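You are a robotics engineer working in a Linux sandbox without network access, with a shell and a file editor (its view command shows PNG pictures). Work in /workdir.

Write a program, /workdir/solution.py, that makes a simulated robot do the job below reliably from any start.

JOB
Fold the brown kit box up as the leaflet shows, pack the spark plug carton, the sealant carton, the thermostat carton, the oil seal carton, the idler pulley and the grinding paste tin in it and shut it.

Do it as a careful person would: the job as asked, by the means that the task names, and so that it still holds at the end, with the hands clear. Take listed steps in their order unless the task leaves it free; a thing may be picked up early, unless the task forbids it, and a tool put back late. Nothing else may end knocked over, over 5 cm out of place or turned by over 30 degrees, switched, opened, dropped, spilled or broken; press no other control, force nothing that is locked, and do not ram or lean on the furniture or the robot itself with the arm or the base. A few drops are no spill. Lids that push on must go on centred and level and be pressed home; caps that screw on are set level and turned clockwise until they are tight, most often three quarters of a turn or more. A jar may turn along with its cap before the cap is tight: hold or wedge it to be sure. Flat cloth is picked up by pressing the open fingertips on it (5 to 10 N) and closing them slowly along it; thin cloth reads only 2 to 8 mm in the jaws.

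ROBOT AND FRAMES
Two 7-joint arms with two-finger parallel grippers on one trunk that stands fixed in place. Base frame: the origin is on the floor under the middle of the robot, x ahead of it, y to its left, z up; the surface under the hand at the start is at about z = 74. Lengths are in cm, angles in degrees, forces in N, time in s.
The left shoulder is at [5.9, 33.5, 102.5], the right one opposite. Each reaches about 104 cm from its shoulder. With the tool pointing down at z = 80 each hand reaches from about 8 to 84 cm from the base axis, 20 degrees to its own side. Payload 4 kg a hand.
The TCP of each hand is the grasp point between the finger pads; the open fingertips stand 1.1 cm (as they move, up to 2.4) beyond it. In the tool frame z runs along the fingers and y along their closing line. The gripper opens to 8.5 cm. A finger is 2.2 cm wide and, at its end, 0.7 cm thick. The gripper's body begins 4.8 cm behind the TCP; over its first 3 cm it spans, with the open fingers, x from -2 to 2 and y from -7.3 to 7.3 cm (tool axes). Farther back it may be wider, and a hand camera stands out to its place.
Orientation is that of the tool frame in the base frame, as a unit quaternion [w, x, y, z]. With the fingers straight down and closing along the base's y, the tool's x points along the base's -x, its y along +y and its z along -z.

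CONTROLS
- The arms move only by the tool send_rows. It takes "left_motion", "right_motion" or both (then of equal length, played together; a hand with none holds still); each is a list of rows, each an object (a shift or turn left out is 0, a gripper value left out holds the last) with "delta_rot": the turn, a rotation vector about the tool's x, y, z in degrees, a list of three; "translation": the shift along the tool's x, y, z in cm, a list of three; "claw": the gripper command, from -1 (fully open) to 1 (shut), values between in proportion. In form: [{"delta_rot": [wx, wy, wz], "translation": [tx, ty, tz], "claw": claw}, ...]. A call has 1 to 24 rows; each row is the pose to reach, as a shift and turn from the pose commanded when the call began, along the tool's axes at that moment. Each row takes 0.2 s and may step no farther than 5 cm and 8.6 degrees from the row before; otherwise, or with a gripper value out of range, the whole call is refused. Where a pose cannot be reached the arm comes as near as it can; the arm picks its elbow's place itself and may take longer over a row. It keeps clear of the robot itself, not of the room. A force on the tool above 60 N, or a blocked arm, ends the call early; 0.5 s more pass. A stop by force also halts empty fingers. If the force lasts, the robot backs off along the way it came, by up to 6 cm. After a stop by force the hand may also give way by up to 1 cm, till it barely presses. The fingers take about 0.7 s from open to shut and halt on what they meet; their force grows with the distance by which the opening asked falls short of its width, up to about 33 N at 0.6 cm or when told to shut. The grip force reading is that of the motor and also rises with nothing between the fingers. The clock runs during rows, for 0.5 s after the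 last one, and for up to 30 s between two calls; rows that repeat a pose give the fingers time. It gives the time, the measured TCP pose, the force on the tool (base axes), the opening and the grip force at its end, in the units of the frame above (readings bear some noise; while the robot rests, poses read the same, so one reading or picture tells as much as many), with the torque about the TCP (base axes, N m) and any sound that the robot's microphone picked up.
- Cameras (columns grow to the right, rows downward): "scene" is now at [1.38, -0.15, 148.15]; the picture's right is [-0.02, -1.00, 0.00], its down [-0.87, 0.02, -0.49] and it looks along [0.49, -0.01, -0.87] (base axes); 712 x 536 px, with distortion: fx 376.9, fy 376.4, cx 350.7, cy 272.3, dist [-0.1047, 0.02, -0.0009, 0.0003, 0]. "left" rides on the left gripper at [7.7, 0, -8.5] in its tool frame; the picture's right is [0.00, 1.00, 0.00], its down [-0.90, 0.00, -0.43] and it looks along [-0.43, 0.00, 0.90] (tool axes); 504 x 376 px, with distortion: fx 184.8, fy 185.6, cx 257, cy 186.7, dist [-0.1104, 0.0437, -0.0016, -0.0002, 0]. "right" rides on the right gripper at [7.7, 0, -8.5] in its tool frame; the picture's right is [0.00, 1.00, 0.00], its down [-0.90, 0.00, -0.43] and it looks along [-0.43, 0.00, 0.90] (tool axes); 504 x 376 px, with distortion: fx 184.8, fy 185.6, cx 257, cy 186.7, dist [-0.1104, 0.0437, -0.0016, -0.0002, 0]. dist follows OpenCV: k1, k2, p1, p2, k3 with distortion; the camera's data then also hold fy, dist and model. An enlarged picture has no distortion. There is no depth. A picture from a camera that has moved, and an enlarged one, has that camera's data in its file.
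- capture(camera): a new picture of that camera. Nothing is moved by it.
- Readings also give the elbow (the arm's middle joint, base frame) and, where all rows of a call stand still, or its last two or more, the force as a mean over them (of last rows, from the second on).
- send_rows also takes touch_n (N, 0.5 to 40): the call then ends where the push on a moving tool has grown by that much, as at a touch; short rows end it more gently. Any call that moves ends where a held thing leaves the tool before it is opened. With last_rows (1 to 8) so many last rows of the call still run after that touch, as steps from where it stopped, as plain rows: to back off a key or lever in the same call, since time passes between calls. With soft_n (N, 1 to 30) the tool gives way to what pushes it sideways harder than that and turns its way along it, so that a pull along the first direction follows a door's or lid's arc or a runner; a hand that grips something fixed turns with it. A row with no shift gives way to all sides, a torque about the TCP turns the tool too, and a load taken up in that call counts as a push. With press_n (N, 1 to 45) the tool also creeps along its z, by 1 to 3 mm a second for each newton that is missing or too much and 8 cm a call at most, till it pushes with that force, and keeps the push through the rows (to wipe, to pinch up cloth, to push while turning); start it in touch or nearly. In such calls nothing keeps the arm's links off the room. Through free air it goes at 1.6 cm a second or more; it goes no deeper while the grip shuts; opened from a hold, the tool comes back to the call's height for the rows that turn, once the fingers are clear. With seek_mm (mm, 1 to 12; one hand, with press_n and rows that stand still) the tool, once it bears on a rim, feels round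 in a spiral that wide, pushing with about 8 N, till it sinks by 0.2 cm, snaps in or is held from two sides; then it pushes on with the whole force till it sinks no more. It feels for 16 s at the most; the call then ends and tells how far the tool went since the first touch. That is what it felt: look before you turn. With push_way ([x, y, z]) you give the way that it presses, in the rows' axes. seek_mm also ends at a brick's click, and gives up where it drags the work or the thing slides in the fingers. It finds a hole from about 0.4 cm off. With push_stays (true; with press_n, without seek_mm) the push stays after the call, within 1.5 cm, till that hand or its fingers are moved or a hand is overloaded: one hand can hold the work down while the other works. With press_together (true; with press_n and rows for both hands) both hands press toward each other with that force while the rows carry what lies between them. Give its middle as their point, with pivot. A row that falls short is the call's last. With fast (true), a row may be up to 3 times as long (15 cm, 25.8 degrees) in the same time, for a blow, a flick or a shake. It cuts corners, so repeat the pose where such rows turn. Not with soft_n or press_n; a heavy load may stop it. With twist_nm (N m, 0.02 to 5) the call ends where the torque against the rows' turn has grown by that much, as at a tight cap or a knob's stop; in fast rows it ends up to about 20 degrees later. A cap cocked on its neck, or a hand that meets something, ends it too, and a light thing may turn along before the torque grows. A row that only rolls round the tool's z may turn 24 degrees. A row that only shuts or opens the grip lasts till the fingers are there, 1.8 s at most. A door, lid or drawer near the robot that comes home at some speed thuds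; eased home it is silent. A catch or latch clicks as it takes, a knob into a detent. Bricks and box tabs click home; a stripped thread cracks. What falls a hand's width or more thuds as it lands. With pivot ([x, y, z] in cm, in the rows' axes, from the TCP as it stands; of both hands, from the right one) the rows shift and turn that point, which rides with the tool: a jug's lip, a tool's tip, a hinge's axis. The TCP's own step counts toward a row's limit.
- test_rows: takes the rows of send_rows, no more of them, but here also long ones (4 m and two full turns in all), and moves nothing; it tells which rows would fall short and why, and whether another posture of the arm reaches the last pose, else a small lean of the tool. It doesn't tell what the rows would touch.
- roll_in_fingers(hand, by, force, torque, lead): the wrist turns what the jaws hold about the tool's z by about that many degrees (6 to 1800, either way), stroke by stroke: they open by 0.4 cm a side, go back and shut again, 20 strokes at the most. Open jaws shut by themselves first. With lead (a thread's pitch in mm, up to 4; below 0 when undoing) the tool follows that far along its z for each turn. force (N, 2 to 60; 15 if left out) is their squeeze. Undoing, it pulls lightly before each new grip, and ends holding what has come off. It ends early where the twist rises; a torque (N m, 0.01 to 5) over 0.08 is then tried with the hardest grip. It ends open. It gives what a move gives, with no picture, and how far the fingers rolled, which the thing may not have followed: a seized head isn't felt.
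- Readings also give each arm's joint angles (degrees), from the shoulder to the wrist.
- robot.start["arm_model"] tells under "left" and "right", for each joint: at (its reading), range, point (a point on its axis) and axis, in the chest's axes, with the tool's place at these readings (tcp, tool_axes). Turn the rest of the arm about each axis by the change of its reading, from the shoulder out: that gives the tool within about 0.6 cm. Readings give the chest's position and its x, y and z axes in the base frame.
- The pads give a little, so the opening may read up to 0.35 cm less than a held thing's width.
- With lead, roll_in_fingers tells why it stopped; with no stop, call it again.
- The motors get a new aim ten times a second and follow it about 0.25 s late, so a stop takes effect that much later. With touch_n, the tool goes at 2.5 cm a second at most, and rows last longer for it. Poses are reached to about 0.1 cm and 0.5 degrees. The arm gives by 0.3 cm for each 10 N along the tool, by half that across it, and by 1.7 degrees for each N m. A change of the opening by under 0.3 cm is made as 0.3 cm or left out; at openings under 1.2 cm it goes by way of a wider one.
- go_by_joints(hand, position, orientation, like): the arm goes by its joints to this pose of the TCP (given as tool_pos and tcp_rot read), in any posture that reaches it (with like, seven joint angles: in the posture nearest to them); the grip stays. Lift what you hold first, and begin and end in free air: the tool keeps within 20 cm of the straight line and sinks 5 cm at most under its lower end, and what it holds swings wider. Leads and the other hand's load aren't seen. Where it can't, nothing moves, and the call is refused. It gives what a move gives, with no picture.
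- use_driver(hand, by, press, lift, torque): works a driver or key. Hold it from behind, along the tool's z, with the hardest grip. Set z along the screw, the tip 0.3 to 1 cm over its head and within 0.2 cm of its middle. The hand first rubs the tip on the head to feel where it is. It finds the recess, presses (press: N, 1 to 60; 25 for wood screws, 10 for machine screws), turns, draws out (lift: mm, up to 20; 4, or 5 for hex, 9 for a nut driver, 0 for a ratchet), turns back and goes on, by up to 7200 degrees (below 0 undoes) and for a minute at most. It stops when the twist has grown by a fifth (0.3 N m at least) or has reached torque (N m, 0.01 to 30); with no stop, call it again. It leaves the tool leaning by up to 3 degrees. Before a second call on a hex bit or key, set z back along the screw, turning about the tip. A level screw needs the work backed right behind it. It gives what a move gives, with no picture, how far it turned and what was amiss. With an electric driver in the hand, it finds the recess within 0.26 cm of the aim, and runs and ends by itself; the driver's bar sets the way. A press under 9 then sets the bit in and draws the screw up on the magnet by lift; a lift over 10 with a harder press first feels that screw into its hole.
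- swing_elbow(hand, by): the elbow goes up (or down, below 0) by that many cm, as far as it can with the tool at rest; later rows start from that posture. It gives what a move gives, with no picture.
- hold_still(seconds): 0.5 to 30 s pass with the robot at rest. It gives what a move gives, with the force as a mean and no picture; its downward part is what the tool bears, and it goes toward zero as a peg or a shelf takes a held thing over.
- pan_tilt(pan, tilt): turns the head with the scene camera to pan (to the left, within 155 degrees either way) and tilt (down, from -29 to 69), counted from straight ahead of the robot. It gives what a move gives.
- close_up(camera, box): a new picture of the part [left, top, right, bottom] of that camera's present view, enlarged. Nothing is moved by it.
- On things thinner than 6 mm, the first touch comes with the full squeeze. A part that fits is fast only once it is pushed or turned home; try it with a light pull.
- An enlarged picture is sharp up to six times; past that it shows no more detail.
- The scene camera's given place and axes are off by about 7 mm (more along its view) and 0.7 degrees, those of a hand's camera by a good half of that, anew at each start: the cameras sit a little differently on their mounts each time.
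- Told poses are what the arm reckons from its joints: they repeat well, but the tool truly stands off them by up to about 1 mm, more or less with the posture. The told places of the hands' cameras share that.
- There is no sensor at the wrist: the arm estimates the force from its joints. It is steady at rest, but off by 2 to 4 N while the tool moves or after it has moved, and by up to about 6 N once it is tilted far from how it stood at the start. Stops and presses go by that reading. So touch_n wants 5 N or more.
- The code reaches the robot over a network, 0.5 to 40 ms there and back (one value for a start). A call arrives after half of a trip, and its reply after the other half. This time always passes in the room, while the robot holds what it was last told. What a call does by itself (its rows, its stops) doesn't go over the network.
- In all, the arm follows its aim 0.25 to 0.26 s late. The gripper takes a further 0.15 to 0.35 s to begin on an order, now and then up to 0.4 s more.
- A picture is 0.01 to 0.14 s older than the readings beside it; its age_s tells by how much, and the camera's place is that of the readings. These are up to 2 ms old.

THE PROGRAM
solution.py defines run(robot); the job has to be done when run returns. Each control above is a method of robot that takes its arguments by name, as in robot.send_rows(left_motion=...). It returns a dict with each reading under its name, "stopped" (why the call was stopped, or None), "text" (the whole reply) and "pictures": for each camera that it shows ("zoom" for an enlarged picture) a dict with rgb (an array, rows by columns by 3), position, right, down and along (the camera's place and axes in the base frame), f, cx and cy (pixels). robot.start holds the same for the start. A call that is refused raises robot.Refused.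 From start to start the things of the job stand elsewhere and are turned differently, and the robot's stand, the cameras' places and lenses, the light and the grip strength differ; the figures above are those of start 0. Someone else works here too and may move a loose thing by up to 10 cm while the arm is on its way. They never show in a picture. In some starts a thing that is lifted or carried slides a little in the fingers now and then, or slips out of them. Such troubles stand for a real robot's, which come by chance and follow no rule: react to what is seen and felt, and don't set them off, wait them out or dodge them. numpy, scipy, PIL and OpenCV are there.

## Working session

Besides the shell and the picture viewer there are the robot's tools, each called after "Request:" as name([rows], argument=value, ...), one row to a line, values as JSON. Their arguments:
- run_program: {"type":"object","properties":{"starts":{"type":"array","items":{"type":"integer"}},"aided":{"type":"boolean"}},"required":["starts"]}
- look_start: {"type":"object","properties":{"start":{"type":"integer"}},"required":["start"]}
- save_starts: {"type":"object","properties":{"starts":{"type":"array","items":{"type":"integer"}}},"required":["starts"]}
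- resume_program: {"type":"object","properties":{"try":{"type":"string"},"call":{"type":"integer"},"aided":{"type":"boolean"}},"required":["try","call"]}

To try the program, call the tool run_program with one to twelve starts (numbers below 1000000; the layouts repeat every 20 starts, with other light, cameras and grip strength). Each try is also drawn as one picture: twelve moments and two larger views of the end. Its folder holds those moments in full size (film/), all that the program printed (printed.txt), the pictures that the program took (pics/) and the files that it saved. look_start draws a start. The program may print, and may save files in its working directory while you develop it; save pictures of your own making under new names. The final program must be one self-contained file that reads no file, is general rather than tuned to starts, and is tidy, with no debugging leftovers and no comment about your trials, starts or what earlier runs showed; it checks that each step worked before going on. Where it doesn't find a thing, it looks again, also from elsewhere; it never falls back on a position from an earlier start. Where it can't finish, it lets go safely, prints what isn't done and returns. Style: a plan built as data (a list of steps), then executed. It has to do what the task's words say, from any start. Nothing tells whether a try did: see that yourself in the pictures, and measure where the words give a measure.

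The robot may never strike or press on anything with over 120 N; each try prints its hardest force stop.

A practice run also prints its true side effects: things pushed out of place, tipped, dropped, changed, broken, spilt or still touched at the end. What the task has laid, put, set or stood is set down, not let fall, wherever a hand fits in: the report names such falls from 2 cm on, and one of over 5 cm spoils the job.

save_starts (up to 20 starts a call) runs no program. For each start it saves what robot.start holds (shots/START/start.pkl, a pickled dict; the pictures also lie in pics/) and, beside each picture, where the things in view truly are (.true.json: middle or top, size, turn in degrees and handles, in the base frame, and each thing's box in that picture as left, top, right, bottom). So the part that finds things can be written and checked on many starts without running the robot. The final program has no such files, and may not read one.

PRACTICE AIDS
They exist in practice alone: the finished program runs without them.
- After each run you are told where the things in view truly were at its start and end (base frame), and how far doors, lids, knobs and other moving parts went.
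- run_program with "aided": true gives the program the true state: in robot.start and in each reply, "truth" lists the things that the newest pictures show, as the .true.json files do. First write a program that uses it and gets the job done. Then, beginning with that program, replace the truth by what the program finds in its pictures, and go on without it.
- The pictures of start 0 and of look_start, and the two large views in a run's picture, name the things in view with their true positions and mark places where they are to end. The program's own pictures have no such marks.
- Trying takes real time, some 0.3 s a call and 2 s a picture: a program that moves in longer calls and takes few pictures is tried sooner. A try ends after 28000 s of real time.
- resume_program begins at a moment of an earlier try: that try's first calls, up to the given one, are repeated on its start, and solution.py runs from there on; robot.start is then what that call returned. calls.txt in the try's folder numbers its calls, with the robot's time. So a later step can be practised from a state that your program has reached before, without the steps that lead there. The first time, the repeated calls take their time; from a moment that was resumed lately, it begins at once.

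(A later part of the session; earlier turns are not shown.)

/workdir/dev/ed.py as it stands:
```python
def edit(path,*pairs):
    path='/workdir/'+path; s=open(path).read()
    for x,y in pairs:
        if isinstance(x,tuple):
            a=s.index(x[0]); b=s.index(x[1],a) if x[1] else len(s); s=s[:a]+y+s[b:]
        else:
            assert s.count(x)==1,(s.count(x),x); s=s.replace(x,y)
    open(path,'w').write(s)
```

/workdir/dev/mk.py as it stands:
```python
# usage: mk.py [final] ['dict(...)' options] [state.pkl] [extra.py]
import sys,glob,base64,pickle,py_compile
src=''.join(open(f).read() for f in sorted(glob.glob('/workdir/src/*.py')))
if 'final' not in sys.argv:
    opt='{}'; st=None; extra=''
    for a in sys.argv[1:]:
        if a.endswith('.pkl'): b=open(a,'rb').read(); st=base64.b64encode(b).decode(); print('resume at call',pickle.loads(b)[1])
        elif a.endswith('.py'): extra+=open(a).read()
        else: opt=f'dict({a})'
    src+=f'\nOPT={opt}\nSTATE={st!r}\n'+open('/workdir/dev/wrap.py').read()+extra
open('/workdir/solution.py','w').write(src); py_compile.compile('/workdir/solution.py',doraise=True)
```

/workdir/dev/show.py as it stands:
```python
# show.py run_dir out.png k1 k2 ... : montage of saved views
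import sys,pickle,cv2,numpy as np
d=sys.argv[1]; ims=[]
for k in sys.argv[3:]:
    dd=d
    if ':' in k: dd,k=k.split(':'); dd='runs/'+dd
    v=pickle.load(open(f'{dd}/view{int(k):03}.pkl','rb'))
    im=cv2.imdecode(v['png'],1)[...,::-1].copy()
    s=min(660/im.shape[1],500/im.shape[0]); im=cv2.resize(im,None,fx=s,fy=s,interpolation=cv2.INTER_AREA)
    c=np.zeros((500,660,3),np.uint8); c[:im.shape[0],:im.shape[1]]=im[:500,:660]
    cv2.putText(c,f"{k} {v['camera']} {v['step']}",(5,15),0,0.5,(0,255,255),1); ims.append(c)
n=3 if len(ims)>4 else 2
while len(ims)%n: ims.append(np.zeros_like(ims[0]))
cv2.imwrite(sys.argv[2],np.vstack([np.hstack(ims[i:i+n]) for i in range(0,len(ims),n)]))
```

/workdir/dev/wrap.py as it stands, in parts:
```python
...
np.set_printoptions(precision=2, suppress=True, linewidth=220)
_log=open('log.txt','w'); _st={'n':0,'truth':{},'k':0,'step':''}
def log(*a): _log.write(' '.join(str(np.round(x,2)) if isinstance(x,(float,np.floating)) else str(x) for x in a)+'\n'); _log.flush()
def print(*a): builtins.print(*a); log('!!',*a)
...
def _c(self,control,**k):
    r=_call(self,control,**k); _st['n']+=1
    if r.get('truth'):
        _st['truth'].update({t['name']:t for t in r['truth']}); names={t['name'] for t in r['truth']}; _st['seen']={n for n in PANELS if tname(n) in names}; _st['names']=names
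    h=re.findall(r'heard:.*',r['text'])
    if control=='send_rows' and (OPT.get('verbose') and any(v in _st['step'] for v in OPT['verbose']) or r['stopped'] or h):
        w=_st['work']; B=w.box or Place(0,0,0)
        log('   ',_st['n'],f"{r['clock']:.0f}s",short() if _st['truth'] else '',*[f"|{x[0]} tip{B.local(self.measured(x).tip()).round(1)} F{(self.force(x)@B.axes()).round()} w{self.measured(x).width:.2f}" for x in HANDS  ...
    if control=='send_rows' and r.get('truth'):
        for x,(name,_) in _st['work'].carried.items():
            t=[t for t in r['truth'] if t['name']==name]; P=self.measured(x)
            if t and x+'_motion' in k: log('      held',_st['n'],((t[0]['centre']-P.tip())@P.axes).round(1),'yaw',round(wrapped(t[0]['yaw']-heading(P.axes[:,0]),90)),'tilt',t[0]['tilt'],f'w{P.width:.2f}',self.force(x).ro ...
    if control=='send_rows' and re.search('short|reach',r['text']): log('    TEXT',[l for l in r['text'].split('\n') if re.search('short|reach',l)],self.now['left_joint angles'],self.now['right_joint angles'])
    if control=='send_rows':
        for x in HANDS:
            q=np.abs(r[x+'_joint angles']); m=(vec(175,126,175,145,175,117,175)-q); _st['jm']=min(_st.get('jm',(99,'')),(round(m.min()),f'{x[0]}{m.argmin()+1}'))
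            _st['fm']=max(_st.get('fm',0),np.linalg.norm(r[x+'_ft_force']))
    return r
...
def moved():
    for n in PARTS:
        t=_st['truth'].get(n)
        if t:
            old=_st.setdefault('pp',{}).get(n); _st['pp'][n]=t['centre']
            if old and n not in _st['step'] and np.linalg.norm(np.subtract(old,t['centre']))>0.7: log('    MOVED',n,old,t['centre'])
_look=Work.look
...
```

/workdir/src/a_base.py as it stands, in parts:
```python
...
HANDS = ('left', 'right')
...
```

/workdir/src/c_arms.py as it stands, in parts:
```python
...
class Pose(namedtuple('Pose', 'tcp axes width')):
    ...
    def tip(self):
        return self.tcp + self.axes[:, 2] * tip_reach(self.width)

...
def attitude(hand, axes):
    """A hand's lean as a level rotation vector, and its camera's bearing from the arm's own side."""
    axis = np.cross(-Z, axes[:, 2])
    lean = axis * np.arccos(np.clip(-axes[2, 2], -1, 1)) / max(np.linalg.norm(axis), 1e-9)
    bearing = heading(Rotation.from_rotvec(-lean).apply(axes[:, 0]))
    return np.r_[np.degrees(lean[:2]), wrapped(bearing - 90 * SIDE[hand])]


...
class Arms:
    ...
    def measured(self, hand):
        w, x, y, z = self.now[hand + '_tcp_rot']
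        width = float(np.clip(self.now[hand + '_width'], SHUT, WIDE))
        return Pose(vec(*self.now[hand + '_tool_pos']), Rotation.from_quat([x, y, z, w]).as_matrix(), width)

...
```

Request:
run_program(starts=[100,101,102,105], aided=true)

```text
start 100: the program ran to its end; ended at 520 s after 263 calls; force stops 0; side effects: none; picture: runs/059_start100/film.png
truly, at the start (base frame, cm): brown kit box middle [44.8, -8.1, 74.1], turned -21.0 degrees; spark plug carton middle [35.8, 31.9, 75.2], turned -159.0 degrees; brown kit box inside top [44.8, -8.0, 74.3], turned -21.0 degrees; sealant carton middle [56.2, 38.7, 75.1], turned 147.0 degrees; thermostat carton middle [62.9, -29.7, 75.4], turned 69.0 degrees; oil seal carton middle [32.6, -38.1, 74.9], turned -117.0 degrees; idler pulley middle [51.4, -37.9, 75.2], turned 179.0 degrees; grinding paste tin middle [42.7, 40.8, 75.2], turned 43.0 degrees; brown kit box lid flap middle [56.1, 20.7, 74.1], turned to 0.0 degrees (shut 90.0, open 0.0); brown kit box lid middle [52.5, 11.5, 74.1], turned to 0.0 degrees (shut 90.0, open 0.0); brown kit box left lid wing middle [41.2, 16.3, 74.1], turned to 0.0 degrees (shut 90.0, open 0.0); brown kit box back wall middle [48.7, 1.9, 74.1], turned to -0.0 degrees (shut 90.0, open 0.0); brown kit box right lid wing middle [64.0, 7.4, 74.1], turned to 0.0 degrees (shut 90.0, open 0.0); brown kit box left back ear middle [36.3, 6.7, 74.1], turned to 0.0 degrees (shut 90.0, open 0.0); brown kit box right front ear middle [53.2, -23.0, 74.1], turned to -0.0 degrees (shut 90.0, open 0.0); brown kit box front wall middle [40.8, -18.2, 74.1], turned to -0.0 degrees (shut 90.0, open 0.0)
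truly, at the end (base frame, cm): brown kit box middle [42.4, -8.1, 74.1], turned -1.0 degrees; brown kit box wall top middle [42.2, -16.0, 79.5], turned to 85.6 degrees (shut 90.0, open 0.0); brown kit box front wall middle [42.2, -16.3, 76.8], turned to 89.5 degrees (shut 90.0, open 0.0); brown kit box inner wall middle [42.2, -15.6, 76.9], turned to 93.6 degrees (shut 90.0, open 0.0); brown kit box lid flap middle [42.2, -15.1, 76.8], turned to 85.8 degrees (shut 90.0, open 0.0); brown kit box left front ear middle [34.5, -15.8, 76.8], turned to 89.6 degrees (shut 90.0, open 0.0); brown kit box lid middle [42.4, -7.4, 79.2], turned to 94.0 degrees (shut 90.0, open 0.0); brown kit box right side middle [53.0, -8.4, 76.8], turned to 89.6 degrees (shut 90.0, open 0.0); brown kit box right lid wing middle [52.5, -7.9, 77.2], turned to 91.0 degrees (shut 90.0, open 0.0); brown kit box left side middle [31.7, -7.9, 76.8], turned to 89.6 degrees (shut 90.0, open 0.0); brown kit box left lid wing middle [32.2, -7.5, 77.2], turned to 90.7 degrees (shut 90.0, open 0.0); brown kit box back wall middle [42.5, 0.1, 76.8], turned to 87.7 degrees (shut 90.0, open 0.0); brown kit box left back ear middle [34.8, -0.1, 76.8], turned to 89.7 degrees (shut 90.0, open 0.0); short boot middle [38.8, -65.2, 74.9], turned -180.0 degrees; leaflet middle [75.7, -0.2, 87.3], turned -102.0 degrees; short boot middle [26.8, -68.7, 74.9], turned 0.0 degrees
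truly, parts that move: brown kit box lid flap turns from 90 (shut) to 0 (open) degrees: 0 at the start, 0 to 116.6 on the way, 85.8 at the end; brown kit box lid turns from 90 (shut) to 0 (open) degrees: 0 at the start, -1.7 to 94 on the way, 94 at the end; brown kit box left lid wing turns from 90 (shut) to 0 (open) degrees: 0 at the start, 0 to 161 on the way, 90.7 at the end; brown kit box back wall turns from 90 (shut) to 0 (open) degrees: -0 at the start, -0.4 to 87.7 on the way, 87.7 at the end; brown kit box right lid wing turns from 90 (shut) to 0 (open) degrees: 0 at the start, 0 to 161.6 on the way, 91 at the end; brown kit box left back ear turns from 90 (shut) to 0 (open) degrees: 0 at the start, -78.6 to 158.4 on the way, 89.7 at the end; brown kit box right front ear turns from 90 (shut) to 0 (open) degrees: -0 at the start, -77.1 to 158.9 on the way, 89.6 at the end; brown kit box front wall turns from 90 (shut) to 0 (open) degrees: -0 at the start, -0.1 to 90.5 on the way, 89.5 at the end

start 101: the program ran to its end; ended at 505 s after 245 calls; force stops 0; side effects: none; picture: runs/059_start101/film.png
truly, at the start (base frame, cm): brown kit box middle [43.4, -9.0, 74.1], turned 34.0 degrees; spark plug carton middle [35.4, 26.9, 75.2], turned 106.0 degrees; brown kit box inside top [43.3, -8.8, 74.3], turned 34.0 degrees; sealant carton middle [59.8, 19.9, 75.1], turned 33.0 degrees; thermostat carton middle [41.8, -51.0, 75.4], turned -20.0 degrees; oil seal carton middle [57.1, -33.6, 74.9], turned 37.0 degrees; idler pulley middle [71.4, -40.9, 75.2], turned 136.0 degrees; grinding paste tin middle [44.5, 31.5, 75.2], turned -20.0 degrees; brown kit box inner wall middle [52.7, -22.9, 74.1], turned to -0.0 degrees (shut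 90.0, open 0.0); brown kit box wall top middle [51.0, -20.5, 74.1], turned to -0.0 degrees (shut 90.0, open 0.0); brown kit box right back ear middle [48.6, 7.4, 74.1], turned to 0.0 degrees (shut 90.0, open 0.0); brown kit box left front ear middle [38.3, -25.3, 74.1], turned to -0.0 degrees (shut 90.0, open 0.0); brown kit box right lid wing middle [41.8, 15.7, 74.1], turned to 0.0 degrees (shut 90.0, open 0.0); brown kit box front wall middle [49.4, -18.0, 74.1], turned to -0.0 degrees (shut 90.0, open 0.0); brown kit box right side middle [54.5, -1.6, 74.1], turned to 0.0 degrees (shut 90.0, open 0.0); brown kit box back wall middle [37.4, 0.1, 74.1], turned to -0.0 degrees (shut 90.0, open 0.0)
truly, at the end (base frame, cm): brown kit box middle [47.2, -8.4, 74.1], turned 2.0 degrees; spark plug carton middle [40.9, -11.1, 75.5], turned 93.0 degrees; brown kit box inside top [47.2, -8.3, 74.3], turned 2.0 degrees; sealant carton middle [64.0, 24.8, 75.1], turned 32.0 degrees; thermostat carton middle [41.8, -51.0, 75.4], turned -20.0 degrees; oil seal carton middle [57.1, -33.6, 74.9], turned 37.0 degrees; idler pulley middle [40.6, -4.1, 75.5], turned 139.0 degrees; grinding paste tin middle [44.5, 31.5, 75.2], turned -20.0 degrees; brown kit box lid flap middle [46.1, 16.7, 87.5], turned to 65.3 degrees (shut 90.0, open 0.0); brown kit box lid middle [46.4, 10.6, 81.2], turned to -0.3 degrees (shut 90.0, open 0.0); brown kit box wall top middle [47.5, -16.3, 79.5], turned to 84.7 degrees (shut 90.0, open 0.0); brown kit box left lid wing middle [36.2, 9.3, 83.1], turned to 90.4 degrees (shut 90.0, open 0.0); brown kit box front wall middle [47.5, -16.6, 76.8], turned to 89.5 degrees (shut 90.0, open 0.0); brown kit box right lid wing middle [56.5, 10.2, 83.1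], turned to 92.9 degrees (shut 90.0, open 0.0); brown kit box inner wall middle [47.5, -15.9, 76.9], turned to 94.5 degrees (shut 90.0, open 0.0); brown kit box left front ear middle [39.7, -16.6, 76.9], turned to 89.6 degrees (shut 90.0, open 0.0)
truly, parts that move: brown kit box inner wall turns from 90 (shut) to 0 (open) degrees: -0 at the start, -0 to 125.7 on the way, 94.5 at the end; brown kit box wall top turns from 90 (shut) to 0 (open) degrees: -0 at the start, -1.6 to 84.9 on the way, 84.7 at the end; brown kit box right back ear turns from 90 (shut) to 0 (open) degrees: 0 at the start, -75.7 to 156.3 on the way, 85.9 at the end; brown kit box left front ear turns from 90 (shut) to 0 (open) degrees: -0 at the start, -78.5 to 161.1 on the way, 89.6 at the end; brown kit box right lid wing turns from 90 (shut) to 0 (open) degrees: 0 at the start, 0 to 164 on the way, 92.9 at the end; brown kit box front wall turns from 90 (shut) to 0 (open) degrees: -0 at the start, -0.1 to 90.5 on the way, 89.5 at the end; brown kit box right side turns from 90 (shut) to 0 (open) degrees: 0 at the start, 0 to 160.3 on the way, 88.9 at the end; brown kit box back wall turns from 90 (shut) to 0 (open) degrees: -0 at the start, -0.3 to 87 on the way, 33.1 at the end
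pack the sealant carton: a pose was out of reach
pack the sealant carton: a pose was out of reach
pack the sealant carton: a pose was out of reach
Not done: pack the sealant carton

start 102: the program ran to its end; ended at 470 s after 246 calls; force stops 0; side effects: none; picture: runs/059_start102/film.png
truly, at the start (base frame, cm): brown kit box middle [43.5, -12.9, 74.1], turned 6.0 degrees; spark plug carton middle [32.0, 33.9, 75.2], turned 43.0 degrees; brown kit box inside top [43.4, -12.7, 74.3], turned 6.0 degrees; sealant carton middle [48.7, 33.9, 75.1], turned 84.0 degrees; thermostat carton middle [48.9, -40.0, 75.4], turned -173.0 degrees; oil seal carton middle [38.5, -44.3, 74.9], turned 148.0 degrees; idler pulley middle [58.8, -38.1, 75.2], turned 46.0 degrees; grinding paste tin middle [41.6, 24.8, 75.2], turned -134.0 degrees; brown kit box right lid wing middle [53.3, 9.8, 74.1], turned to 0.0 degrees (shut 90.0, open 0.0); leaflet middle [72.7, 4.2, 87.3], turned -86.0 degrees; brown kit box lid middle [41.2, 8.1, 74.1], turned to 0.0 degrees (shut 90.0, open 0.0); brown kit box right back ear middle [55.5, -0.7, 74.1], turned to 0.0 degrees (shut 90.0, open 0.0); brown kit box lid flap middle [40.1, 17.9, 74.1], turned to 0.0 degrees (shut 90.0, open 0.0); brown kit box back wall middle [42.3, -2.1, 74.1], turned to -0.0 degrees (shut 90.0, open 0.0); brown kit box inner wall middle [45.3, -29.5, 74.1], turned to -0.0 degrees (shut 90.0, open 0.0); brown kit box wall top middle [45.0, -26.6, 74.1], turned to -0.0 degrees (shut 90.0, open 0.0)
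truly, at the end (base frame, cm): brown kit box middle [42.4, -16.0, 74.1], turned 7.0 degrees; spark plug carton middle [36.4, -18.9, 75.5], turned 97.0 degrees; brown kit box inside top [42.4, -15.8, 74.3], turned 7.0 degrees; sealant carton middle [45.0, -9.7, 75.4], turned -173.0 degrees; thermostat carton middle [49.0, -19.1, 75.7], turned -174.0 degrees; oil seal carton middle [38.5, -44.3, 74.9], turned 148.0 degrees; idler pulley middle [35.8, -11.8, 75.5], turned 53.0 degrees; grinding paste tin middle [41.6, 24.8, 75.2], turned -134.0 degrees; brown kit box lid flap middle [39.5, 9.0, 87.5], turned to 66.7 degrees (shut 90.0, open 0.0); brown kit box lid middle [40.2, 3.0, 81.2], turned to -0.4 degrees (shut 90.0, open 0.0); brown kit box wall top middle [43.3, -23.8, 79.5], turned to 81.5 degrees (shut 90.0, open 0.0); brown kit box right lid wing middle [50.3, 3.3, 83.1], turned to 92.5 degrees (shut 90.0, open 0.0); brown kit box front wall middle [43.4, -24.1, 76.8], turned to 89.5 degrees (shut 90.0, open 0.0); brown kit box left lid wing middle [30.2, 1.0, 83.1], turned to 91.6 degrees (shut 90.0, open 0.0); brown kit box inner wall middle [43.3, -23.4, 76.9], turned to 97.6 degrees (shut 90.0, open 0.0); brown kit box left front ear middle [35.6, -24.7, 76.9], turned to 89.6 degrees (shut 90.0, open 0.0)
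truly, parts that move: brown kit box right lid wing turns from 90 (shut) to 0 (open) degrees: 0 at the start, 0 to 163.6 on the way, 92.5 at the end; brown kit box lid turns from 90 (shut) to 0 (open) degrees: 0 at the start, -2 to 8.5 on the way, -0.4 at the end; brown kit box right back ear turns from 90 (shut) to 0 (open) degrees: 0 at the start, -76.6 to 157.6 on the way, 87.1 at the end; brown kit box lid flap turns from 90 (shut) to 0 (open) degrees: 0 at the start, 0 to 119.3 on the way, 66.7 at the end; brown kit box back wall turns from 90 (shut) to 0 (open) degrees: -0 at the start, -0.2 to 86.4 on the way, 33.3 at the end; brown kit box inner wall turns from 90 (shut) to 0 (open) degrees: -0 at the start, -0 to 129.3 on the way, 97.6 at the end; brown kit box wall top turns from 90 (shut) to 0 (open) degrees: -0 at the start, -1.7 to 81.7 on the way, 81.5 at the end; brown kit box left front ear turns from 90 (shut) to 0 (open) degrees: -0 at the start, -78.8 to 161.6 on the way, 89.6 at the end
pack the sealant carton: stopped in row 6 (left hand): the held thing left the tool; the commanded pose is now the measured one
pack the thermostat carton: stopped in row 3 (right hand): the force on the tool changed by as much as was asked; the commanded pose now lies on the row's line, as far along as the tool got
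pack the thermostat carton: stopped in row 3 (right hand): the force on the tool changed by as much as was asked; the commanded pose now lies on the row's line, as far along as the tool got
pack the thermostat carton: stopped in row 3 (right hand): the force on the tool changed by as much as was asked; the commanded pose now lies on the row's line, as far along as the tool got
Not done: pack the thermostat carton

start 105: the program ran to its end; ended at 573 s after 286 calls; force stops 0; side effects: none; picture: runs/059_start105/film.png
truly, at the start (base frame, cm): brown kit box middle [50.0, -20.9, 74.1], turned -12.0 degrees; spark plug carton middle [65.2, 23.8, 75.2], turned -71.0 degrees; brown kit box inside top [50.0, -20.7, 74.3], turned -12.0 degrees; sealant carton middle [54.7, 24.1, 75.1], turned -97.0 degrees; thermostat carton middle [56.2, -52.5, 75.4], turned 129.0 degrees; oil seal carton middle [43.7, -49.4, 74.9], turned 57.0 degrees; idler pulley middle [68.8, -46.6, 75.2], turned -12.0 degrees; grinding paste tin middle [45.4, 22.4, 75.2], turned 24.0 degrees; brown kit box left lid wing middle [42.6, 2.7, 74.1], turned to 0.0 degrees (shut 90.0, open 0.0); brown kit box lid middle [54.5, -0.3, 74.1], turned to 0.0 degrees (shut 90.0, open 0.0); brown kit box lid flap middle [56.6, 9.4, 74.1], turned to 0.0 degrees (shut 90.0, open 0.0); brown kit box left back ear middle [39.3, -7.6, 74.1], turned to 0.0 degrees (shut 90.0, open 0.0); brown kit box back wall middle [52.3, -10.3, 74.1], turned to -0.0 degrees (shut 90.0, open 0.0); brown kit box inner wall middle [46.4, -37.3, 74.1], turned to -0.0 degrees (shut 90.0, open 0.0); brown kit box wall top middle [47.1, -34.4, 74.1], turned to -0.0 degrees (shut 90.0, open 0.0);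 brown kit box front wall middle [47.7, -31.5, 74.1], turned to -0.0 degrees (shut 90.0, open 0.0)
truly, at the end (base frame, cm): brown kit box middle [53.1, -17.0, 74.1], turned 3.0 degrees; brown kit box wall top middle [53.5, -24.8, 79.5], turned to 81.0 degrees (shut 90.0, open 0.0); brown kit box front wall middle [53.5, -25.1, 76.8], turned to 89.5 degrees (shut 90.0, open 0.0); brown kit box inner wall middle [53.5, -24.4, 77.0], turned to 98.2 degrees (shut 90.0, open 0.0); brown kit box lid flap middle [53.5, -24.0, 77.0], turned to 86.5 degrees (shut 90.0, open 0.0); brown kit box left front ear middle [45.8, -25.2, 76.8], turned to 89.6 degrees (shut 90.0, open 0.0); brown kit box lid middle [53.0, -16.3, 79.3], turned to 93.3 degrees (shut 90.0, open 0.0); brown kit box right lid wing middle [63.2, -16.0, 77.3], turned to 90.9 degrees (shut 90.0, open 0.0); brown kit box left lid wing middle [42.9, -17.1, 77.3], turned to 90.6 degrees (shut 90.0, open 0.0); brown kit box right side middle [63.7, -16.4, 76.8], turned to 89.5 degrees (shut 90.0, open 0.0); brown kit box left side middle [42.4, -17.6, 76.8], turned to 89.5 degrees (shut 90.0, open 0.0); brown kit box back wall middle [52.6, -8.7, 76.8], turned to 87.7 degrees (shut 90.0, open 0.0); brown kit box left back ear middle [44.9, -9.6, 76.8], turned to 89.7 degrees (shut 90.0, open 0.0); short boot middle [48.8, -75.2, 74.9], turned -180.0 degrees
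truly, parts that move: brown kit box left lid wing turns from 90 (shut) to 0 (open) degrees: 0 at the start, 0 to 161.1 on the way, 90.6 at the end; brown kit box lid turns from 90 (shut) to 0 (open) degrees: 0 at the start, -2.1 to 93.3 on the way, 93.3 at the end; brown kit box lid flap turns from 90 (shut) to 0 (open) degrees: 0 at the start, 0 to 119.3 on the way, 86.5 at the end; brown kit box left back ear turns from 90 (shut) to 0 (open) degrees: 0 at the start, -78.2 to 159.3 on the way, 89.7 at the end; brown kit box back wall turns from 90 (shut) to 0 (open) degrees: -0 at the start, -0.1 to 87.7 on the way, 87.7 at the end; brown kit box inner wall turns from 90 (shut) to 0 (open) degrees: -0 at the start, -0 to 131.1 on the way, 98.2 at the end; brown kit box wall top turns from 90 (shut) to 0 (open) degrees: -0 at the start, -1 to 81.3 on the way, 81 at the end; brown kit box front wall turns from 90 (shut) to 0 (open) degrees: -0 at the start, -0.2 to 90.6 on the way, 89.5 at the end
pack the spark plug carton: the spark plug carton is not in the fingers
pack the sealant carton: stopped in row 4 (left hand): the held thing left the tool; the commanded pose is now the measured one
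```

```bash
cd /workdir; cat > dev/log.sh <<'EOF'
# log.sh n [pattern]: condensed logs of the last n runs
for d in $(ls -d /workdir/runs/* | tail -${1:-1}); do echo $d; python3 /workdir/dev/cond.py $d "$2"; done
EOF
cat > dev/cond.py <<'EOF'
import sys,re
out='';
for l in open(sys.argv[1]+'/log.txt'):
    l=l.rstrip('\n'); s=None
    if l.startswith('#'):
        m=re.match(r'#(\d+) (.*) call (\d+)',l); s=f'\n#{m[1]} {m[2][-14:]}@{m[3]}' if int(m[1]) in (1,2,4,5,12,16) or int(m[1])>16 else f' #{m[1]}'
    elif m:=re.match(r'\s+look (\d+) agree (\S+) moved \[(.*?)\]( err \[(.*)\])?',l):
        mv=[float(x) for x in m[3].split()]; e=[float(x) for x in m[5].split()] if m[5] else [0,0,0]
        if float(m[2])<0.8 or max(abs(mv[0]),abs(mv[1]),abs(mv[2])/3)>0.8 or max(abs(e[0]),abs(e[1]),abs(e[2])/4)>0.25: s=f' <look{m[1]} {m[2]} mv{mv} e{e}>'
    elif m:=re.match(r'\s+hinge (\d+) (.*) true (\S+) seen (\S+)',l): s=f" {m[3][:4] if m[3]!='None' else ''}>{m[4]}"
    elif m:=re.match(r'\s+part (\d+) (.{7}) (\w+) score (\S+)( at \[(.*?)\])?( err \[(.*?)\] (z\S+) tilt (\S+))?',l):
        e=[float(x) for x in m[8].split()] if m[8] else None
        s=f" [{m[1]} {m[2][:3]}{'' if m[3]=='True' else ' NO'} {m[4]} {','.join(m[6].split()) if m[6] else ''}"+(f' e{e}' if e and max(abs(e[0]),abs(e[1]),abs(e[2])/8)>0.35 else '')+(f' {m[9]} tilt{m[10]}' if e and float(m[10])>3 else '')+']'
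    elif 'held ' in l[:14]:
        if sys.argv[2:] and 'held' in sys.argv[2]: s='\n'+l
    elif 'heard: click, click' in l and 'stopped' not in l: s=' clicks'
    elif 'the held thing left the tool' in l and re.match(r'\s+\d+ \d+s',l) and '#17' not in out: s=' (left)'
    elif 'joint margin' in l: s=' '+l.strip().replace('joint margin','jm').replace('force','F')
    elif l.startswith('    mounts'): s=' '+(l[l.index('err'):] if 'err' in l else '')
    elif re.match(r'\s+\d+ \d+s',l): s='\n    '+re.sub(r'(\d+s) .*?\|',r'\1 |',l.strip(),1) if not(sys.argv[2:] and 'angles' in sys.argv[2]) else '\n'+l
    else: s='\n'+l[:260]
    if s: out+=s
print(out.strip())
EOF
bash dev/log.sh 4
```

```text
/workdir/runs/059_start100
#0 jm (7, 'r7') F 1.2
#1 find the blank@4 err [ 0.08  0.06 -0.06]
#2 find the parts@13 [1 spa 0.82 35.5,31.7] [1 sea 0.68 55.9,38.5] [1 the 0.75 63.2,-29.5] [1 oil 0.81 32.9,-38.] [1 idl 0.62 51.7,-37.8] [1 gri 0.82 42.4,40.5] #3
    box [ 44.88  -8.04 -21.17] edge [ 22.08 -12.44   0.  ] leaflet [ 66.89   2.23 -12.  ] station [42. -9. -3.] -1
#4 clear the way@13
#5 irst side wall@13 90.0>86.0 #6 #7 88.7>87.5 #8 87.9>98.0 #9 88.2>93.5 jm (4, 'r4') F 33.68 #10 86.8>92.0 jm (22, 'r4') F 41.14 #11 87.6>83.0 jm (6, 'l4') F 43.4
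#12  over the ears@73 (left) clicks 89.5>89.0 jm (13, 'r2') F 44.9 #13 91.0>89.0 #14 91.4>92.0 #15 64.9>68.0
#16 raise the lid@123 33.3>32.0
#17 rk plug carton@135 [42 spa 0.81 35.8,32.] [44 spa 0.81 -4.3,-0.9] [45 spa 0.80 -6.2,-2.3]
#18 e idler pulley@155 [46 idl 0.86 51.4,-37.8]
    MOVED spark plug carton [35.8, 31.9, 75.2] [36.0, -10.2, 75.5] [48 idl 0.81 -0.4,3.8] [49 idl 0.56 -6.2,4.7]
#19 sealant carton@175 [50 sea 0.83 56.1,38.8]
    MOVED idler pulley [51.4, -37.9, 75.2] [36.3, -3.2, 75.5] [52 sea 0.68 3.6,3.3] [53 sea 0.66 3.3,5.9]
#20 rmostat carton@195 [54 the 0.86 62.9,-29.6]
    MOVED sealant carton [56.2, 38.7, 75.1] [45.7, -2.2, 75.4] [56 the 0.83 3.9,-1.9] [57 the 0.62 6.2,-3.5 e[0.1, 0.6, -1.0]]
#21 ding paste tin@215 [58 gri 0.79 42.6,41.]
    MOVED thermostat carton [62.9, -29.7, 75.4] [48.3, -12.2, 75.7] [60 gri 0.68 0.6,1.2] [61 gri 0.59 6.5,1.5]
#22 il seal carton@235 [62 oil 0.89 32.7,-38.]
    MOVED grinding paste tin [42.7, 40.8, 75.2] [48.8, -6.7, 75.5] [64 oil 0.64 -0.4,-1.3]
#23 shut the lid@248
    MOVED oil seal carton [32.6, -38.1, 74.9] [41.8, -9.4, 75.2] 94.0>92.0
END 519.7 FW=90 wt=86 iw=94 lid=94 flap=86 nfe=90 fw=90 ffe=90
/workdir/runs/059_start101
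#0 jm (6, 'l7') F 1.68
#1 find the blank@4 err [-0.09  0.18  0.23]
#2 find the parts@13 [1 spa 0.65 35.2,26.9] [1 sea 0.87 59.7,20.1] [1 the 0.81 41.8,-50.5 e[-0.0, 0.5, 0.0]] [1 oil 0.83 57.,-33.3] [1 idl 0.69 71.4,-40.3 e[-0.1, 0.6, 0.0]] [1 gri 0.82 44.3,31.7] #3
    box [43.31 -8.82 33.92] edge [ 27.02 -22.19   0.5 ] leaflet [ 76.34 -13.27  12.  ] station [46.5 -9.   0. ] 1
#4 clear the way@13 [7 spa 0.80 35.4,27.] [8 spa 0.81 35.,31.] [9 sea 0.83 60.1,19.9] [10 sea 0.84 64.1,24.9]
#5 irst side wall@35 87.8>86.0 #6 #7 <look17 0.98 mv[0.44, -0.09, 0.03] e[-0.17, 0.27, 0.16]> 89.9>87.5 #8 <look19 0.98 mv[0.02, 0.01, 0.09] e[-0.16, 0.28, 0.25]> 89.2>95.0 #9 89.1>86.0 jm (5, 'r4') F 33.54 #10 86.0>92.0 #11 88.6>92.0
#12  over the ears@94 (left) clicks 89.5>87.5 jm (16, 'r2') F 42.63 #13 90.4>90.5 #14 93.0>92.0 #15 65.2>62.0 jm (7, 'l7') F 31.78
#16 raise the lid@148 33.5>33.5
#17 rk plug carton@160 [46 spa 0.81 34.9,31.2] [48 spa 0.80 -4.5,-1.2] [49 spa 0.77 -6.4,-2.4]
#18 e idler pulley@180 [50 idl 0.88 71.2,-40.8]
    MOVED spark plug carton [35.0, 30.9, 75.2] [40.9, -11.1, 75.5] [52 idl 0.83 -0.4,3.9] [53 idl 0.57 -6.3,4.8]
#19 sealant carton@200 [54 sea 0.83 63.9,24.8]
    MOVED idler pulley [71.4, -40.9, 75.2] [40.6, -4.1, 75.5]
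    TEXT ['left hand out of reach, approached as far as the arm can: row 11 (row 11: joint 7 at its end (1 is at the shoulder); short by 1.3 cm and 6.0 degrees)'] [71.9, 70.3, 107.6, 67.7, -77.4, 113.0, -175.1] [-42.4, 54.1, -83.5, 102.3, -124.5, -77.7, 38.1]
!! pack the sealant carton: a pose was out of reach [56 sea 0.84 64.,24.8]
    TEXT ['left hand out of reach, approached as far as the arm can: row 11 (row 11: joint 6, 7 at its end (1 is at the shoulder); short by 1.2 cm and 5.0 degrees)'] [71.2, 73.9, 113.9, 68.4, -82.8, 117.4, -175.2] [-42.2, 54.2, -83.5, 102.3, -124.4, -77.7, 38.
!! pack the sealant carton: a pose was out of reach [58 sea 0.84 64.,24.8]
    TEXT ['left hand out of reach, approached as far as the arm can: row 11 (row 11: joint 6, 7 at its end (1 is at the shoulder); short by 1.1 cm and 5.0 degrees)'] [71.3, 73.6, 113.7, 68.6, -82.7, 117.4, -175.1] [-42.6, 54.5, -83.7, 102.3, -124.4, -77.5, 39.
!! pack the sealant carton: a pose was out of reach jm (0, 'l6') F 3.24
!! Not done: pack the sealant carton
/workdir/runs/059_start102
#0 jm (5, 'l7') F 1.08
#1 find the blank@4 err [ 0.04  0.05 -0.12]
#2 find the parts@13 [1 spa 0.75 32.2,33.6] [1 sea 0.77 49.,33.7] [1 the 0.81 48.9,-39.8] [1 oil 0.84 38.4,-44.] [1 idl 0.71 58.8,-38.1] [1 gri 0.85 41.7,24.6] #3
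    box [ 43.54 -12.85   6.11] edge [ 22.14 -17.45   0.  ] leaflet [63.64  3.38  4.5 ] station [ 41.5 -16.    3. ] -1
#4 clear the way@13
#5 irst side wall@13 90.2>87.5 #6 #7 88.2>87.5 #8 88.2>84.5 #9 89.3>92.0 jm (5, 'r4') F 33.41 #10 87.1>90.5 jm (23, 'r4') F 41.17 #11 87.7>90.5 jm (15, 'l4') F 41.1
#12  over the ears@73 clicks 89.5>90.5 #13 91.7>90.5 #14 92.5>92.0 #15 66.6>68.0
#16 raise the lid@124 33.5>33.5
#17 rk plug carton@136 [42 spa 0.83 32.1,33.9] [44 spa 0.81 -4.2,-1.] [45 spa 0.78 -6.3,-2.3] jm (6, 'l4') F 2.54
#18 e idler pulley@156 [46 idl 0.85 58.7,-38.1]
    MOVED spark plug carton [32.0, 33.9, 75.2] [35.5, -18.8, 75.5] [48 idl 0.81 -0.3,3.9] [49 idl 0.56 -6.,4.8]
#19 sealant carton@176 [50 sea 0.85 48.8,33.9]
    MOVED idler pulley [58.8, -38.1, 75.2] [35.2, -11.7, 75.5]
    183 370s |l tip[11.7 51.  17.6] F[ 2. -0.  0.] w0.00 stopped in row 6 (left hand): the held thing left the tool; the commanded pose is now the
!! pack the sealant carton: stopped in row 6 (left hand): the held thing left the tool; the commanded pose is now the measured one [52 sea 0.68 49.6,38.1 e[0.2, -0.6, 0.0]] [53 sea 0.75 49.5,38.4] [55 sea 0.72 3.5,3.2] [56 sea 0.66 3.4,5.7]
#20 rmostat carton@208 [57 the 0.79 48.9,-39.9]
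    MOVED sealant carton [49.4, 38.7, 75.1] [44.4, -9.9, 75.4] [59 the 0.79 3.8,-2.1] [60 the 0.63 6.2,-5.4 e[0.1, -1.5, 0.0]]
    229 443s |r tip[ 6.2 -5.4  4.7] F[-1. -0.  0.] w6.80 stopped in row 3 (right hand): the force on the tool changed by as much as was asked; the
!! pack the thermostat carton: stopped in row 3 (right hand): the force on the tool changed by as much as was asked; the commanded pose now lies on the row's line, as far along as the tool got [61 the 0.60 6.5,-5.3 e[0.1, -1.4, 0.0]]
    236 454s |r tip[ 6.6 -5.3  4.7] F[-2. -1.  1.] w6.80 stopped in row 3 (right hand): the force on the tool changed by as much as was asked; the
!! pack the thermostat carton: stopped in row 3 (right hand): the force on the tool changed by as much as was asked; the commanded pose now lies on the row's line, as far along as the tool got [62 the 0.61 6.9,-5.2 e[0.1, -1.3, 0.0]]
    243 464s |r tip[ 7.  -5.3  4.7] F[-1. -0.  3.] w6.84 stopped in row 3 (right hand): the force on the tool changed by as much as was asked; the
!! pack the thermostat carton: stopped in row 3 (right hand): the force on the tool changed by as much as was asked; the commanded pose now lies on the row's line, as far along as the tool got
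!! Not done: pack the thermostat carton
/workdir/runs/059_start105
#0 jm (4, 'l7') F 0.79
#1 find the blank@4 err [ 0.13 -0.04 -0.2 ]
#2 find the parts@13 [1 spa 0.67 65.3,23.6] [1 sea 0.76 54.8,23.7 e[0.1, -0.4, 0.0]] [1 the 0.84 56.4,-52.4] [1 oil 0.83 43.9,-49.3] [1 idl 0.66 69.,-46.6] [1 gri 0.78 45.4,22.1] #3
    box [ 50.13 -20.94 -12.26] edge [ 32.13 -22.54   0.  ] leaflet [ 80.76 -10.19  -7.5 ] station [ 51.5 -17.    3. ] 1
#4 clear the way@13
#5 irst side wall@13 88.0>86.0 #6 #7 89.9>87.5 #8 87.3>95.0 #9 87.8>92.0 #10 88.3>90.5 #11 88.2>90.5
#12  over the ears@72 clicks 89.5>89.0 jm (7, 'r7') F 35.34 #13 91.1>90.5 #14 91.5>93.5 #15
    MOVED sealant carton [54.7, 24.1, 75.1] [52.7, 29.4, 75.1] 66.0>68.0
#16 raise the lid@123 33.7>33.5
#17 rk plug carton@135 [42 spa 0.83 65.1,23.8] [44 spa 0.75 -2.8,-1.2 e[1.2, 0.0, 0.0]]
    150 340s |r tip[-2.6 -1.1  2.7] F[ 1. -1.  1.] w0.00 stopped in row 1 (right hand): the held thing left the tool; the commanded pose is now the
!! pack the spark plug carton: the spark plug carton is not in the fingers [45 spa 0.80 -3.2,-1.] [46 spa 0.76 -6.7,-2.3]
#18 e idler pulley@164 [47 idl 0.87 68.7,-46.6]
    MOVED spark plug carton [65.2, 23.8, 75.2] [46.4, -19.3, 75.5] [49 idl 0.83 -0.2,3.9] [50 idl 0.57 -6.1,4.7]
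#19 sealant carton@184 [51 sea 0.58 52.4,26.6 e[-0.3, -2.7, 0.0]] [52 sea 0.84 52.6,29.4] [53 sea 0.85 52.6,29.4]
    MOVED idler pulley [68.8, -46.6, 75.2] [46.7, -12.2, 75.5]
    195 408s |l tip[ 2.5 47.6 11.2] F[-1.  1. -2.] w0.00 stopped in row 4 (left hand): the held thing left the tool; the commanded pose is now the
!! pack the sealant carton: stopped in row 4 (left hand): the held thing left the tool; the commanded pose is now the measured one [55 sea 0.85 52.5,29.3] [57 sea 0.70 3.5,3.1] [58 sea 0.67 3.4,5.7]
#20 rmostat carton@218 [59 the 0.84 56.2,-52.5]
    MOVED sealant carton [52.6, 29.4, 75.1] [56.1, -10.6, 75.4] [61 the 0.82 3.7,-2.1] [62 the 0.63 6.,-3.4 e[-0.1, 0.5, -1.0]]
#21 ding paste tin@238 [63 gri 0.78 45.3,22.4]
    MOVED thermostat carton [56.2, -52.5, 75.4] [59.4, -20.1, 75.7] [65 gri 0.69 0.6,1.1] [66 gri 0.58 6.4,1.6]
#22 il seal carton@258 [67 oil 0.88 43.8,-49.4]
    MOVED grinding paste tin [45.4, 22.4, 75.2] [59.4, -14.6, 75.5] [69 oil 0.72 -0.2,-1.5]
#23 shut the lid@271
    MOVED oil seal carton [43.7, -49.4, 74.9] [53.0, -18.0, 75.2] 93.3>90.5
END 572.4 FW=90 wt=81 iw=98 lid=93 flap=86 nfe=90 fwing=91 ffe=90/workdir/dev/cond.py:20: DeprecationWarning: 'count' is passed as positional argument
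  elif re.match(r'\s+\d+ \d+s',l): s='\n    '+re.sub(r'(\d+s) .*?\|',r'\1 |',l.strip(),1) if not(sys.argv[2:] and 'angles' in sys.argv[2]) else '\n'+l
/workdir/dev/cond.py:20: DeprecationWarning: 'count' is passed as positional argument
  elif re.match(r'\s+\d+ \d+s',l): s='\n    '+re.sub(r'(\d+s) .*?\|',r'\1 |',l.strip(),1) if not(sys.argv[2:] and 'angles' in sys.argv[2]) else '\n'+l
```

```bash
cd /workdir; sed -i "s/l.strip(),1)/l.strip(),count=1)/" dev/cond.py; sed -i "s/if old and n not in _st\['step'\] and/if old and n not in _st['step'] and not in_box(_st['work'],Place(*t['centre'][:2],0)) and/" dev/wrap.py; for s in 102 105; do grep -E "held|^#1[7-9]|^#2" runs/059_start$s/log.txt | cut -c1-120; done; python3 dev/show.py x /tmp/a.png 059_start102:60 059_start102:52 059_start105:44 059_start105:45 059_start105:51 059_start101:54
```

```text
#2 find the parts call 13 t=31
#17 pack the spark plug carton call 136 t=290
      held 143 [ 0.   0.  -0.5] yaw -1 tilt 1 w4.60 [ 1. -1. -2.]
      held 144 [-0.   0.  -0.4] yaw -1 tilt 0 w4.60 [1. 1. 2.]
      held 145 [-0.  -0.   4.8] yaw -1 tilt 0 w6.04 [ 1.  0. -1.]
#18 pack the idler pulley call 156 t=326
      held 163 [-0.  -0.  -0.4] yaw -44 tilt 0 w5.20 [-0.  1. -3.]
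      held 164 [-0.  -0.1 -0.3] yaw -44 tilt 0 w5.20 [-0. -0. -2.]
      held 165 [ 0.  -0.1  5.1] yaw -44 tilt 0 w6.64 [ 0. -0. -1.]
#19 pack the sealant carton call 176 t=360
    183 370s FW=90 wt=82 iw=98 flap=67 nw=89 nfe=90 fw=89 ffe=90 |l tip[11.7 51.  17.6] F[ 2. -0.  0.] w0.00 stopped in 
      held 183 [ 2.9  0.1 16.5] yaw 15 tilt 0 w0.00 [2. 0. 0.]
!! pack the sealant carton: stopped in row 6 (left hand): the held thing left the tool; the commanded pose is now the me
      held 195 [-1.6 -0.  -0.4] yaw 0 tilt 0 w2.80 [ 2.  0. -0.]
      held 196 [-1.6  0.  -0.4] yaw 0 tilt 0 w2.80 [ 2. -0.  2.]
      held 197 [-1.6  0.1  4.8] yaw 0 tilt 0 w4.20 [ 0.  0. -1.]
#20 pack the thermostat carton call 208 t=415
      held 215 [ 0.  -0.1 -0.5] yaw 0 tilt 0 w5.40 [-1.  0. -1.]
      held 216 [ 0.  -0.1 -0.5] yaw 0 tilt 0 w5.40 [ 0. -1. -2.]
      held 217 [-0.  -0.1  5. ] yaw 0 tilt 0 w6.80 [-1.  0. -1.]
#2 find the parts call 13 t=44
#17 pack the spark plug carton call 135 t=312
      held 142 [ 0.  -0.  -0.4] yaw 0 tilt 0 w4.61 [ 0.  0. -3.]
      held 143 [-0.  -0.  -0.4] yaw 0 tilt 0 w4.61 [-1.  0. -1.]
      held 144 [-0.   0.1  4.9] yaw 1 tilt 0 w6.03 [-1.  0. -2.]
    150 340s FW=90 wt=81 iw=98 bw=33 flap=66 nw=89 nfe=90 nbe=88 |r tip[-2.6 -1.1  2.7] F[ 1. -1.  1.] w0.00 stopped in 
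#18 pack the idler pulley call 164 t=362
      held 171 [ 0.  -0.  -0.3] yaw -11 tilt 0 w5.19 [ 0. -0. -2.]
      held 172 [-0.  -0.  -0.3] yaw -11 tilt 0 w5.19 [ 1. -1.  0.]
      held 173 [0.1 0.  5. ] yaw -11 tilt 0 w6.64 [ 0. -1. -1.]
#19 pack the sealant carton call 184 t=396
    195 408s FW=90 wt=81 iw=98 flap=66 nw=89 nfe=90 fw=89 ffe=90 |l tip[ 2.5 47.6 11.2] F[-1.  1. -2.] w0.00 stopped in 
      held 195 [-1.7 -0.1 10.1] yaw 0 tilt 0 w0.00 [-1.  1. -2.]
!! pack the sealant carton: stopped in row 4 (left hand): the held thing left the tool; the commanded pose is now the me
      held 205 [-1.7 -0.  -0.2] yaw 0 tilt 3 w2.81 [-0.  1. -0.]
      held 206 [-1.7 -0.  -0.1] yaw 0 tilt 1 w2.81 [-1.  1.  2.]
      held 207 [-1.7 -0.1  4.8] yaw 0 tilt 0 w4.21 [-2.  1. -2.]
#20 pack the thermostat carton call 218 t=452
      held 225 [ 0.1 -0.  -0.4] yaw 1 tilt 0 w5.39 [-1. -2. -0.]
      held 226 [ 0.1  0.  -0.5] yaw 1 tilt 0 w5.39 [ 0. -1. -0.]
      held 227 [0.1 0.1 4.9] yaw 1 tilt 0 w6.84 [-0. -1.  0.]
#21 pack the grinding paste tin call 238 t=482
      held 245 [-0.1 -0.  -0.4] yaw 24 tilt 0 w4.52 [-1. -0. -1.]
      held 246 [ 0.   0.  -0.5] yaw 24 tilt 0 w4.52 [-2.  1. -1.]
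      held 247 [-0.1  0.   4.9] yaw 24 tilt 0 w6.00 [-1.  0. -1.]
#22 pack the oil seal carton call 258 t=520
      held 265 [ 0.  -0.1 -0.3] yaw 0 tilt 0 w4.76 [ 0. -1.  1.]
      held 266 [-0.  -0.  -0.3] yaw 0 tilt 0 w4.76 [-1. -3.  4.]
      held 267 [0.  0.1 4.9] yaw 0 tilt 0 w6.23 [-0. -2.  1.]
#23 shut the lid call 271 t=542
```

View /tmp/a.png

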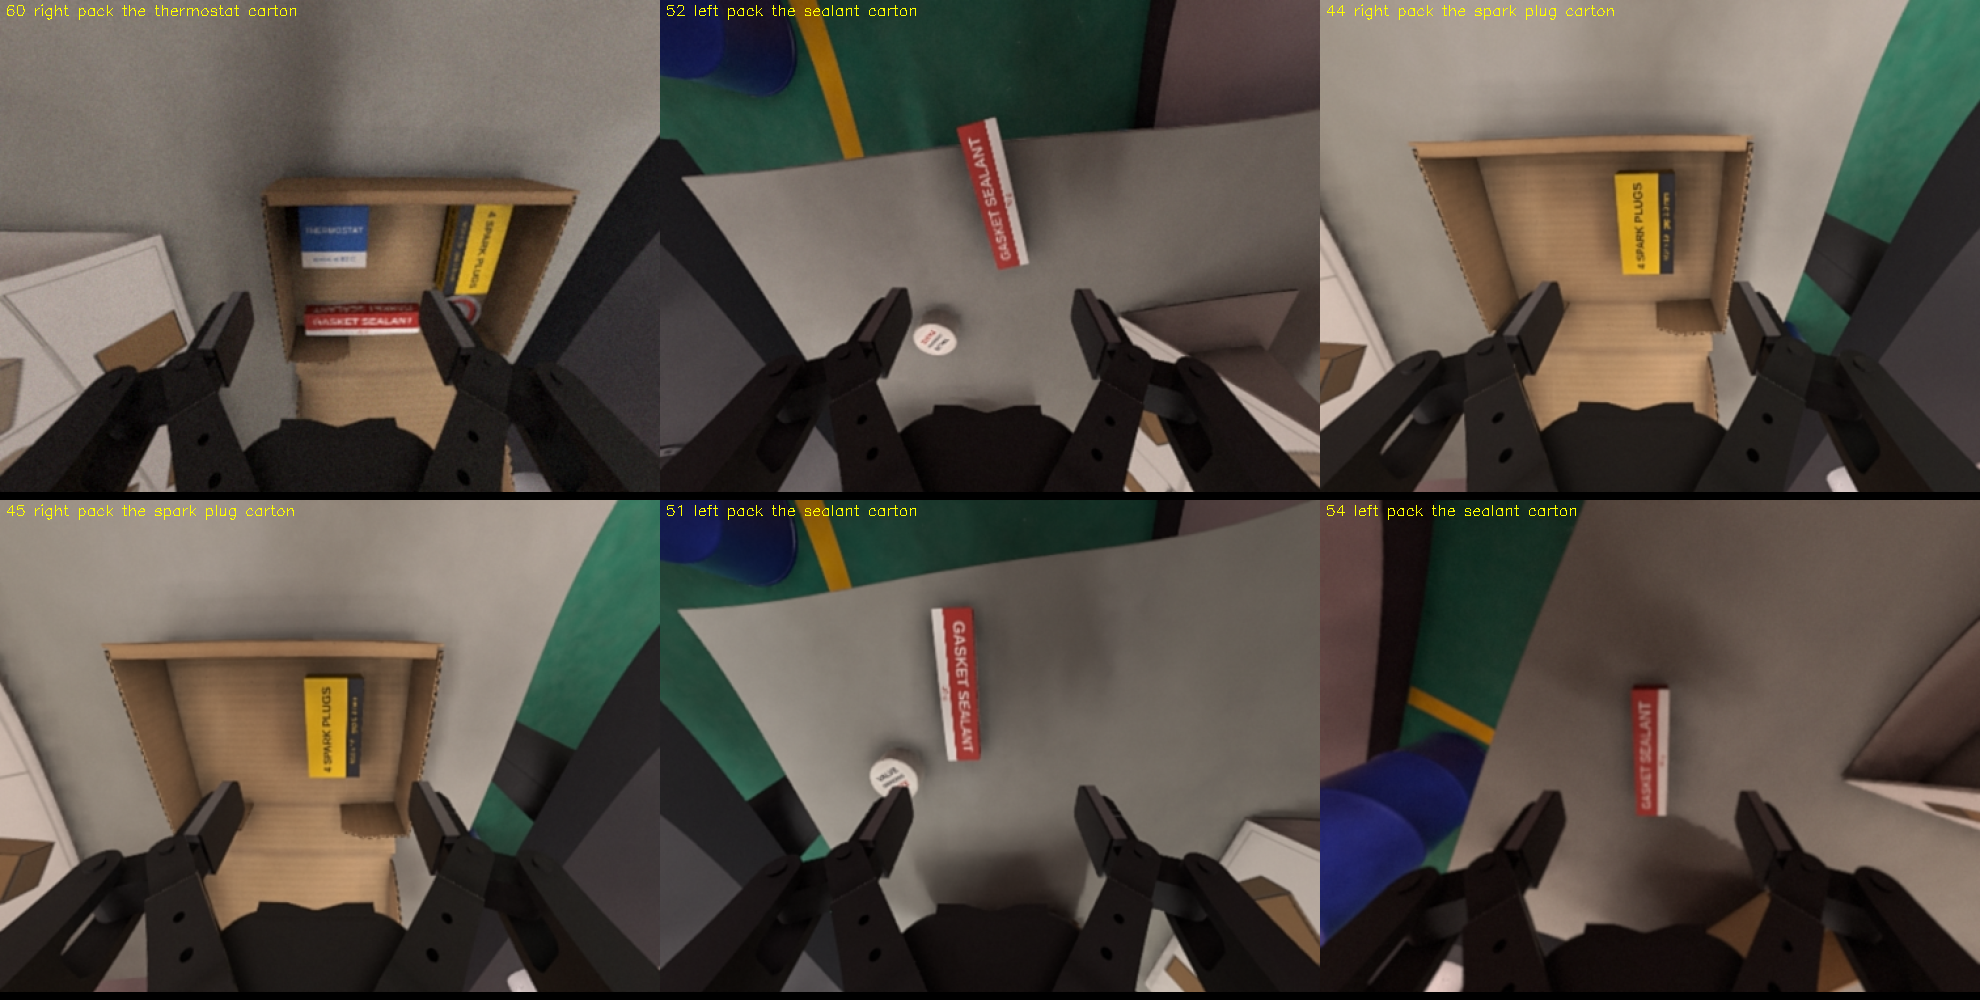

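```bash
cd /workdir; python3 - <<'EOF'
import sys; sys.path.insert(0,'/workdir/dev')
from ed import edit
edit('dev/wrap.py',("    if control=='send_rows' and re.search('short|reach'","""    if control in('send_rows','go_by_joints'):
        _jl.write(f"{_st['n']} {_st['step'][-16:]} "+' | '.join(f"{np.round(r[x+'_joint angles']).astype(int)} tip{self.measured(x).tip().round().astype(int)} att{attitude(x,self.measured(x).axes).round().astype(int)}" if x+'_motion' in k or k.get('hand')==x else '' for x in HANDS)+'\\n'); _jl.flush()
    if control=='send_rows' and re.search('short|reach'"""),("_log=open('log.txt','w');","_log=open('log.txt','w'); _jl=open('joints.txt','w');"))
EOF
python3 dev/mk.py "true_hinges=1,last=19" runs/059_start101/state13.pkl
```

```text
resume at call 118
```

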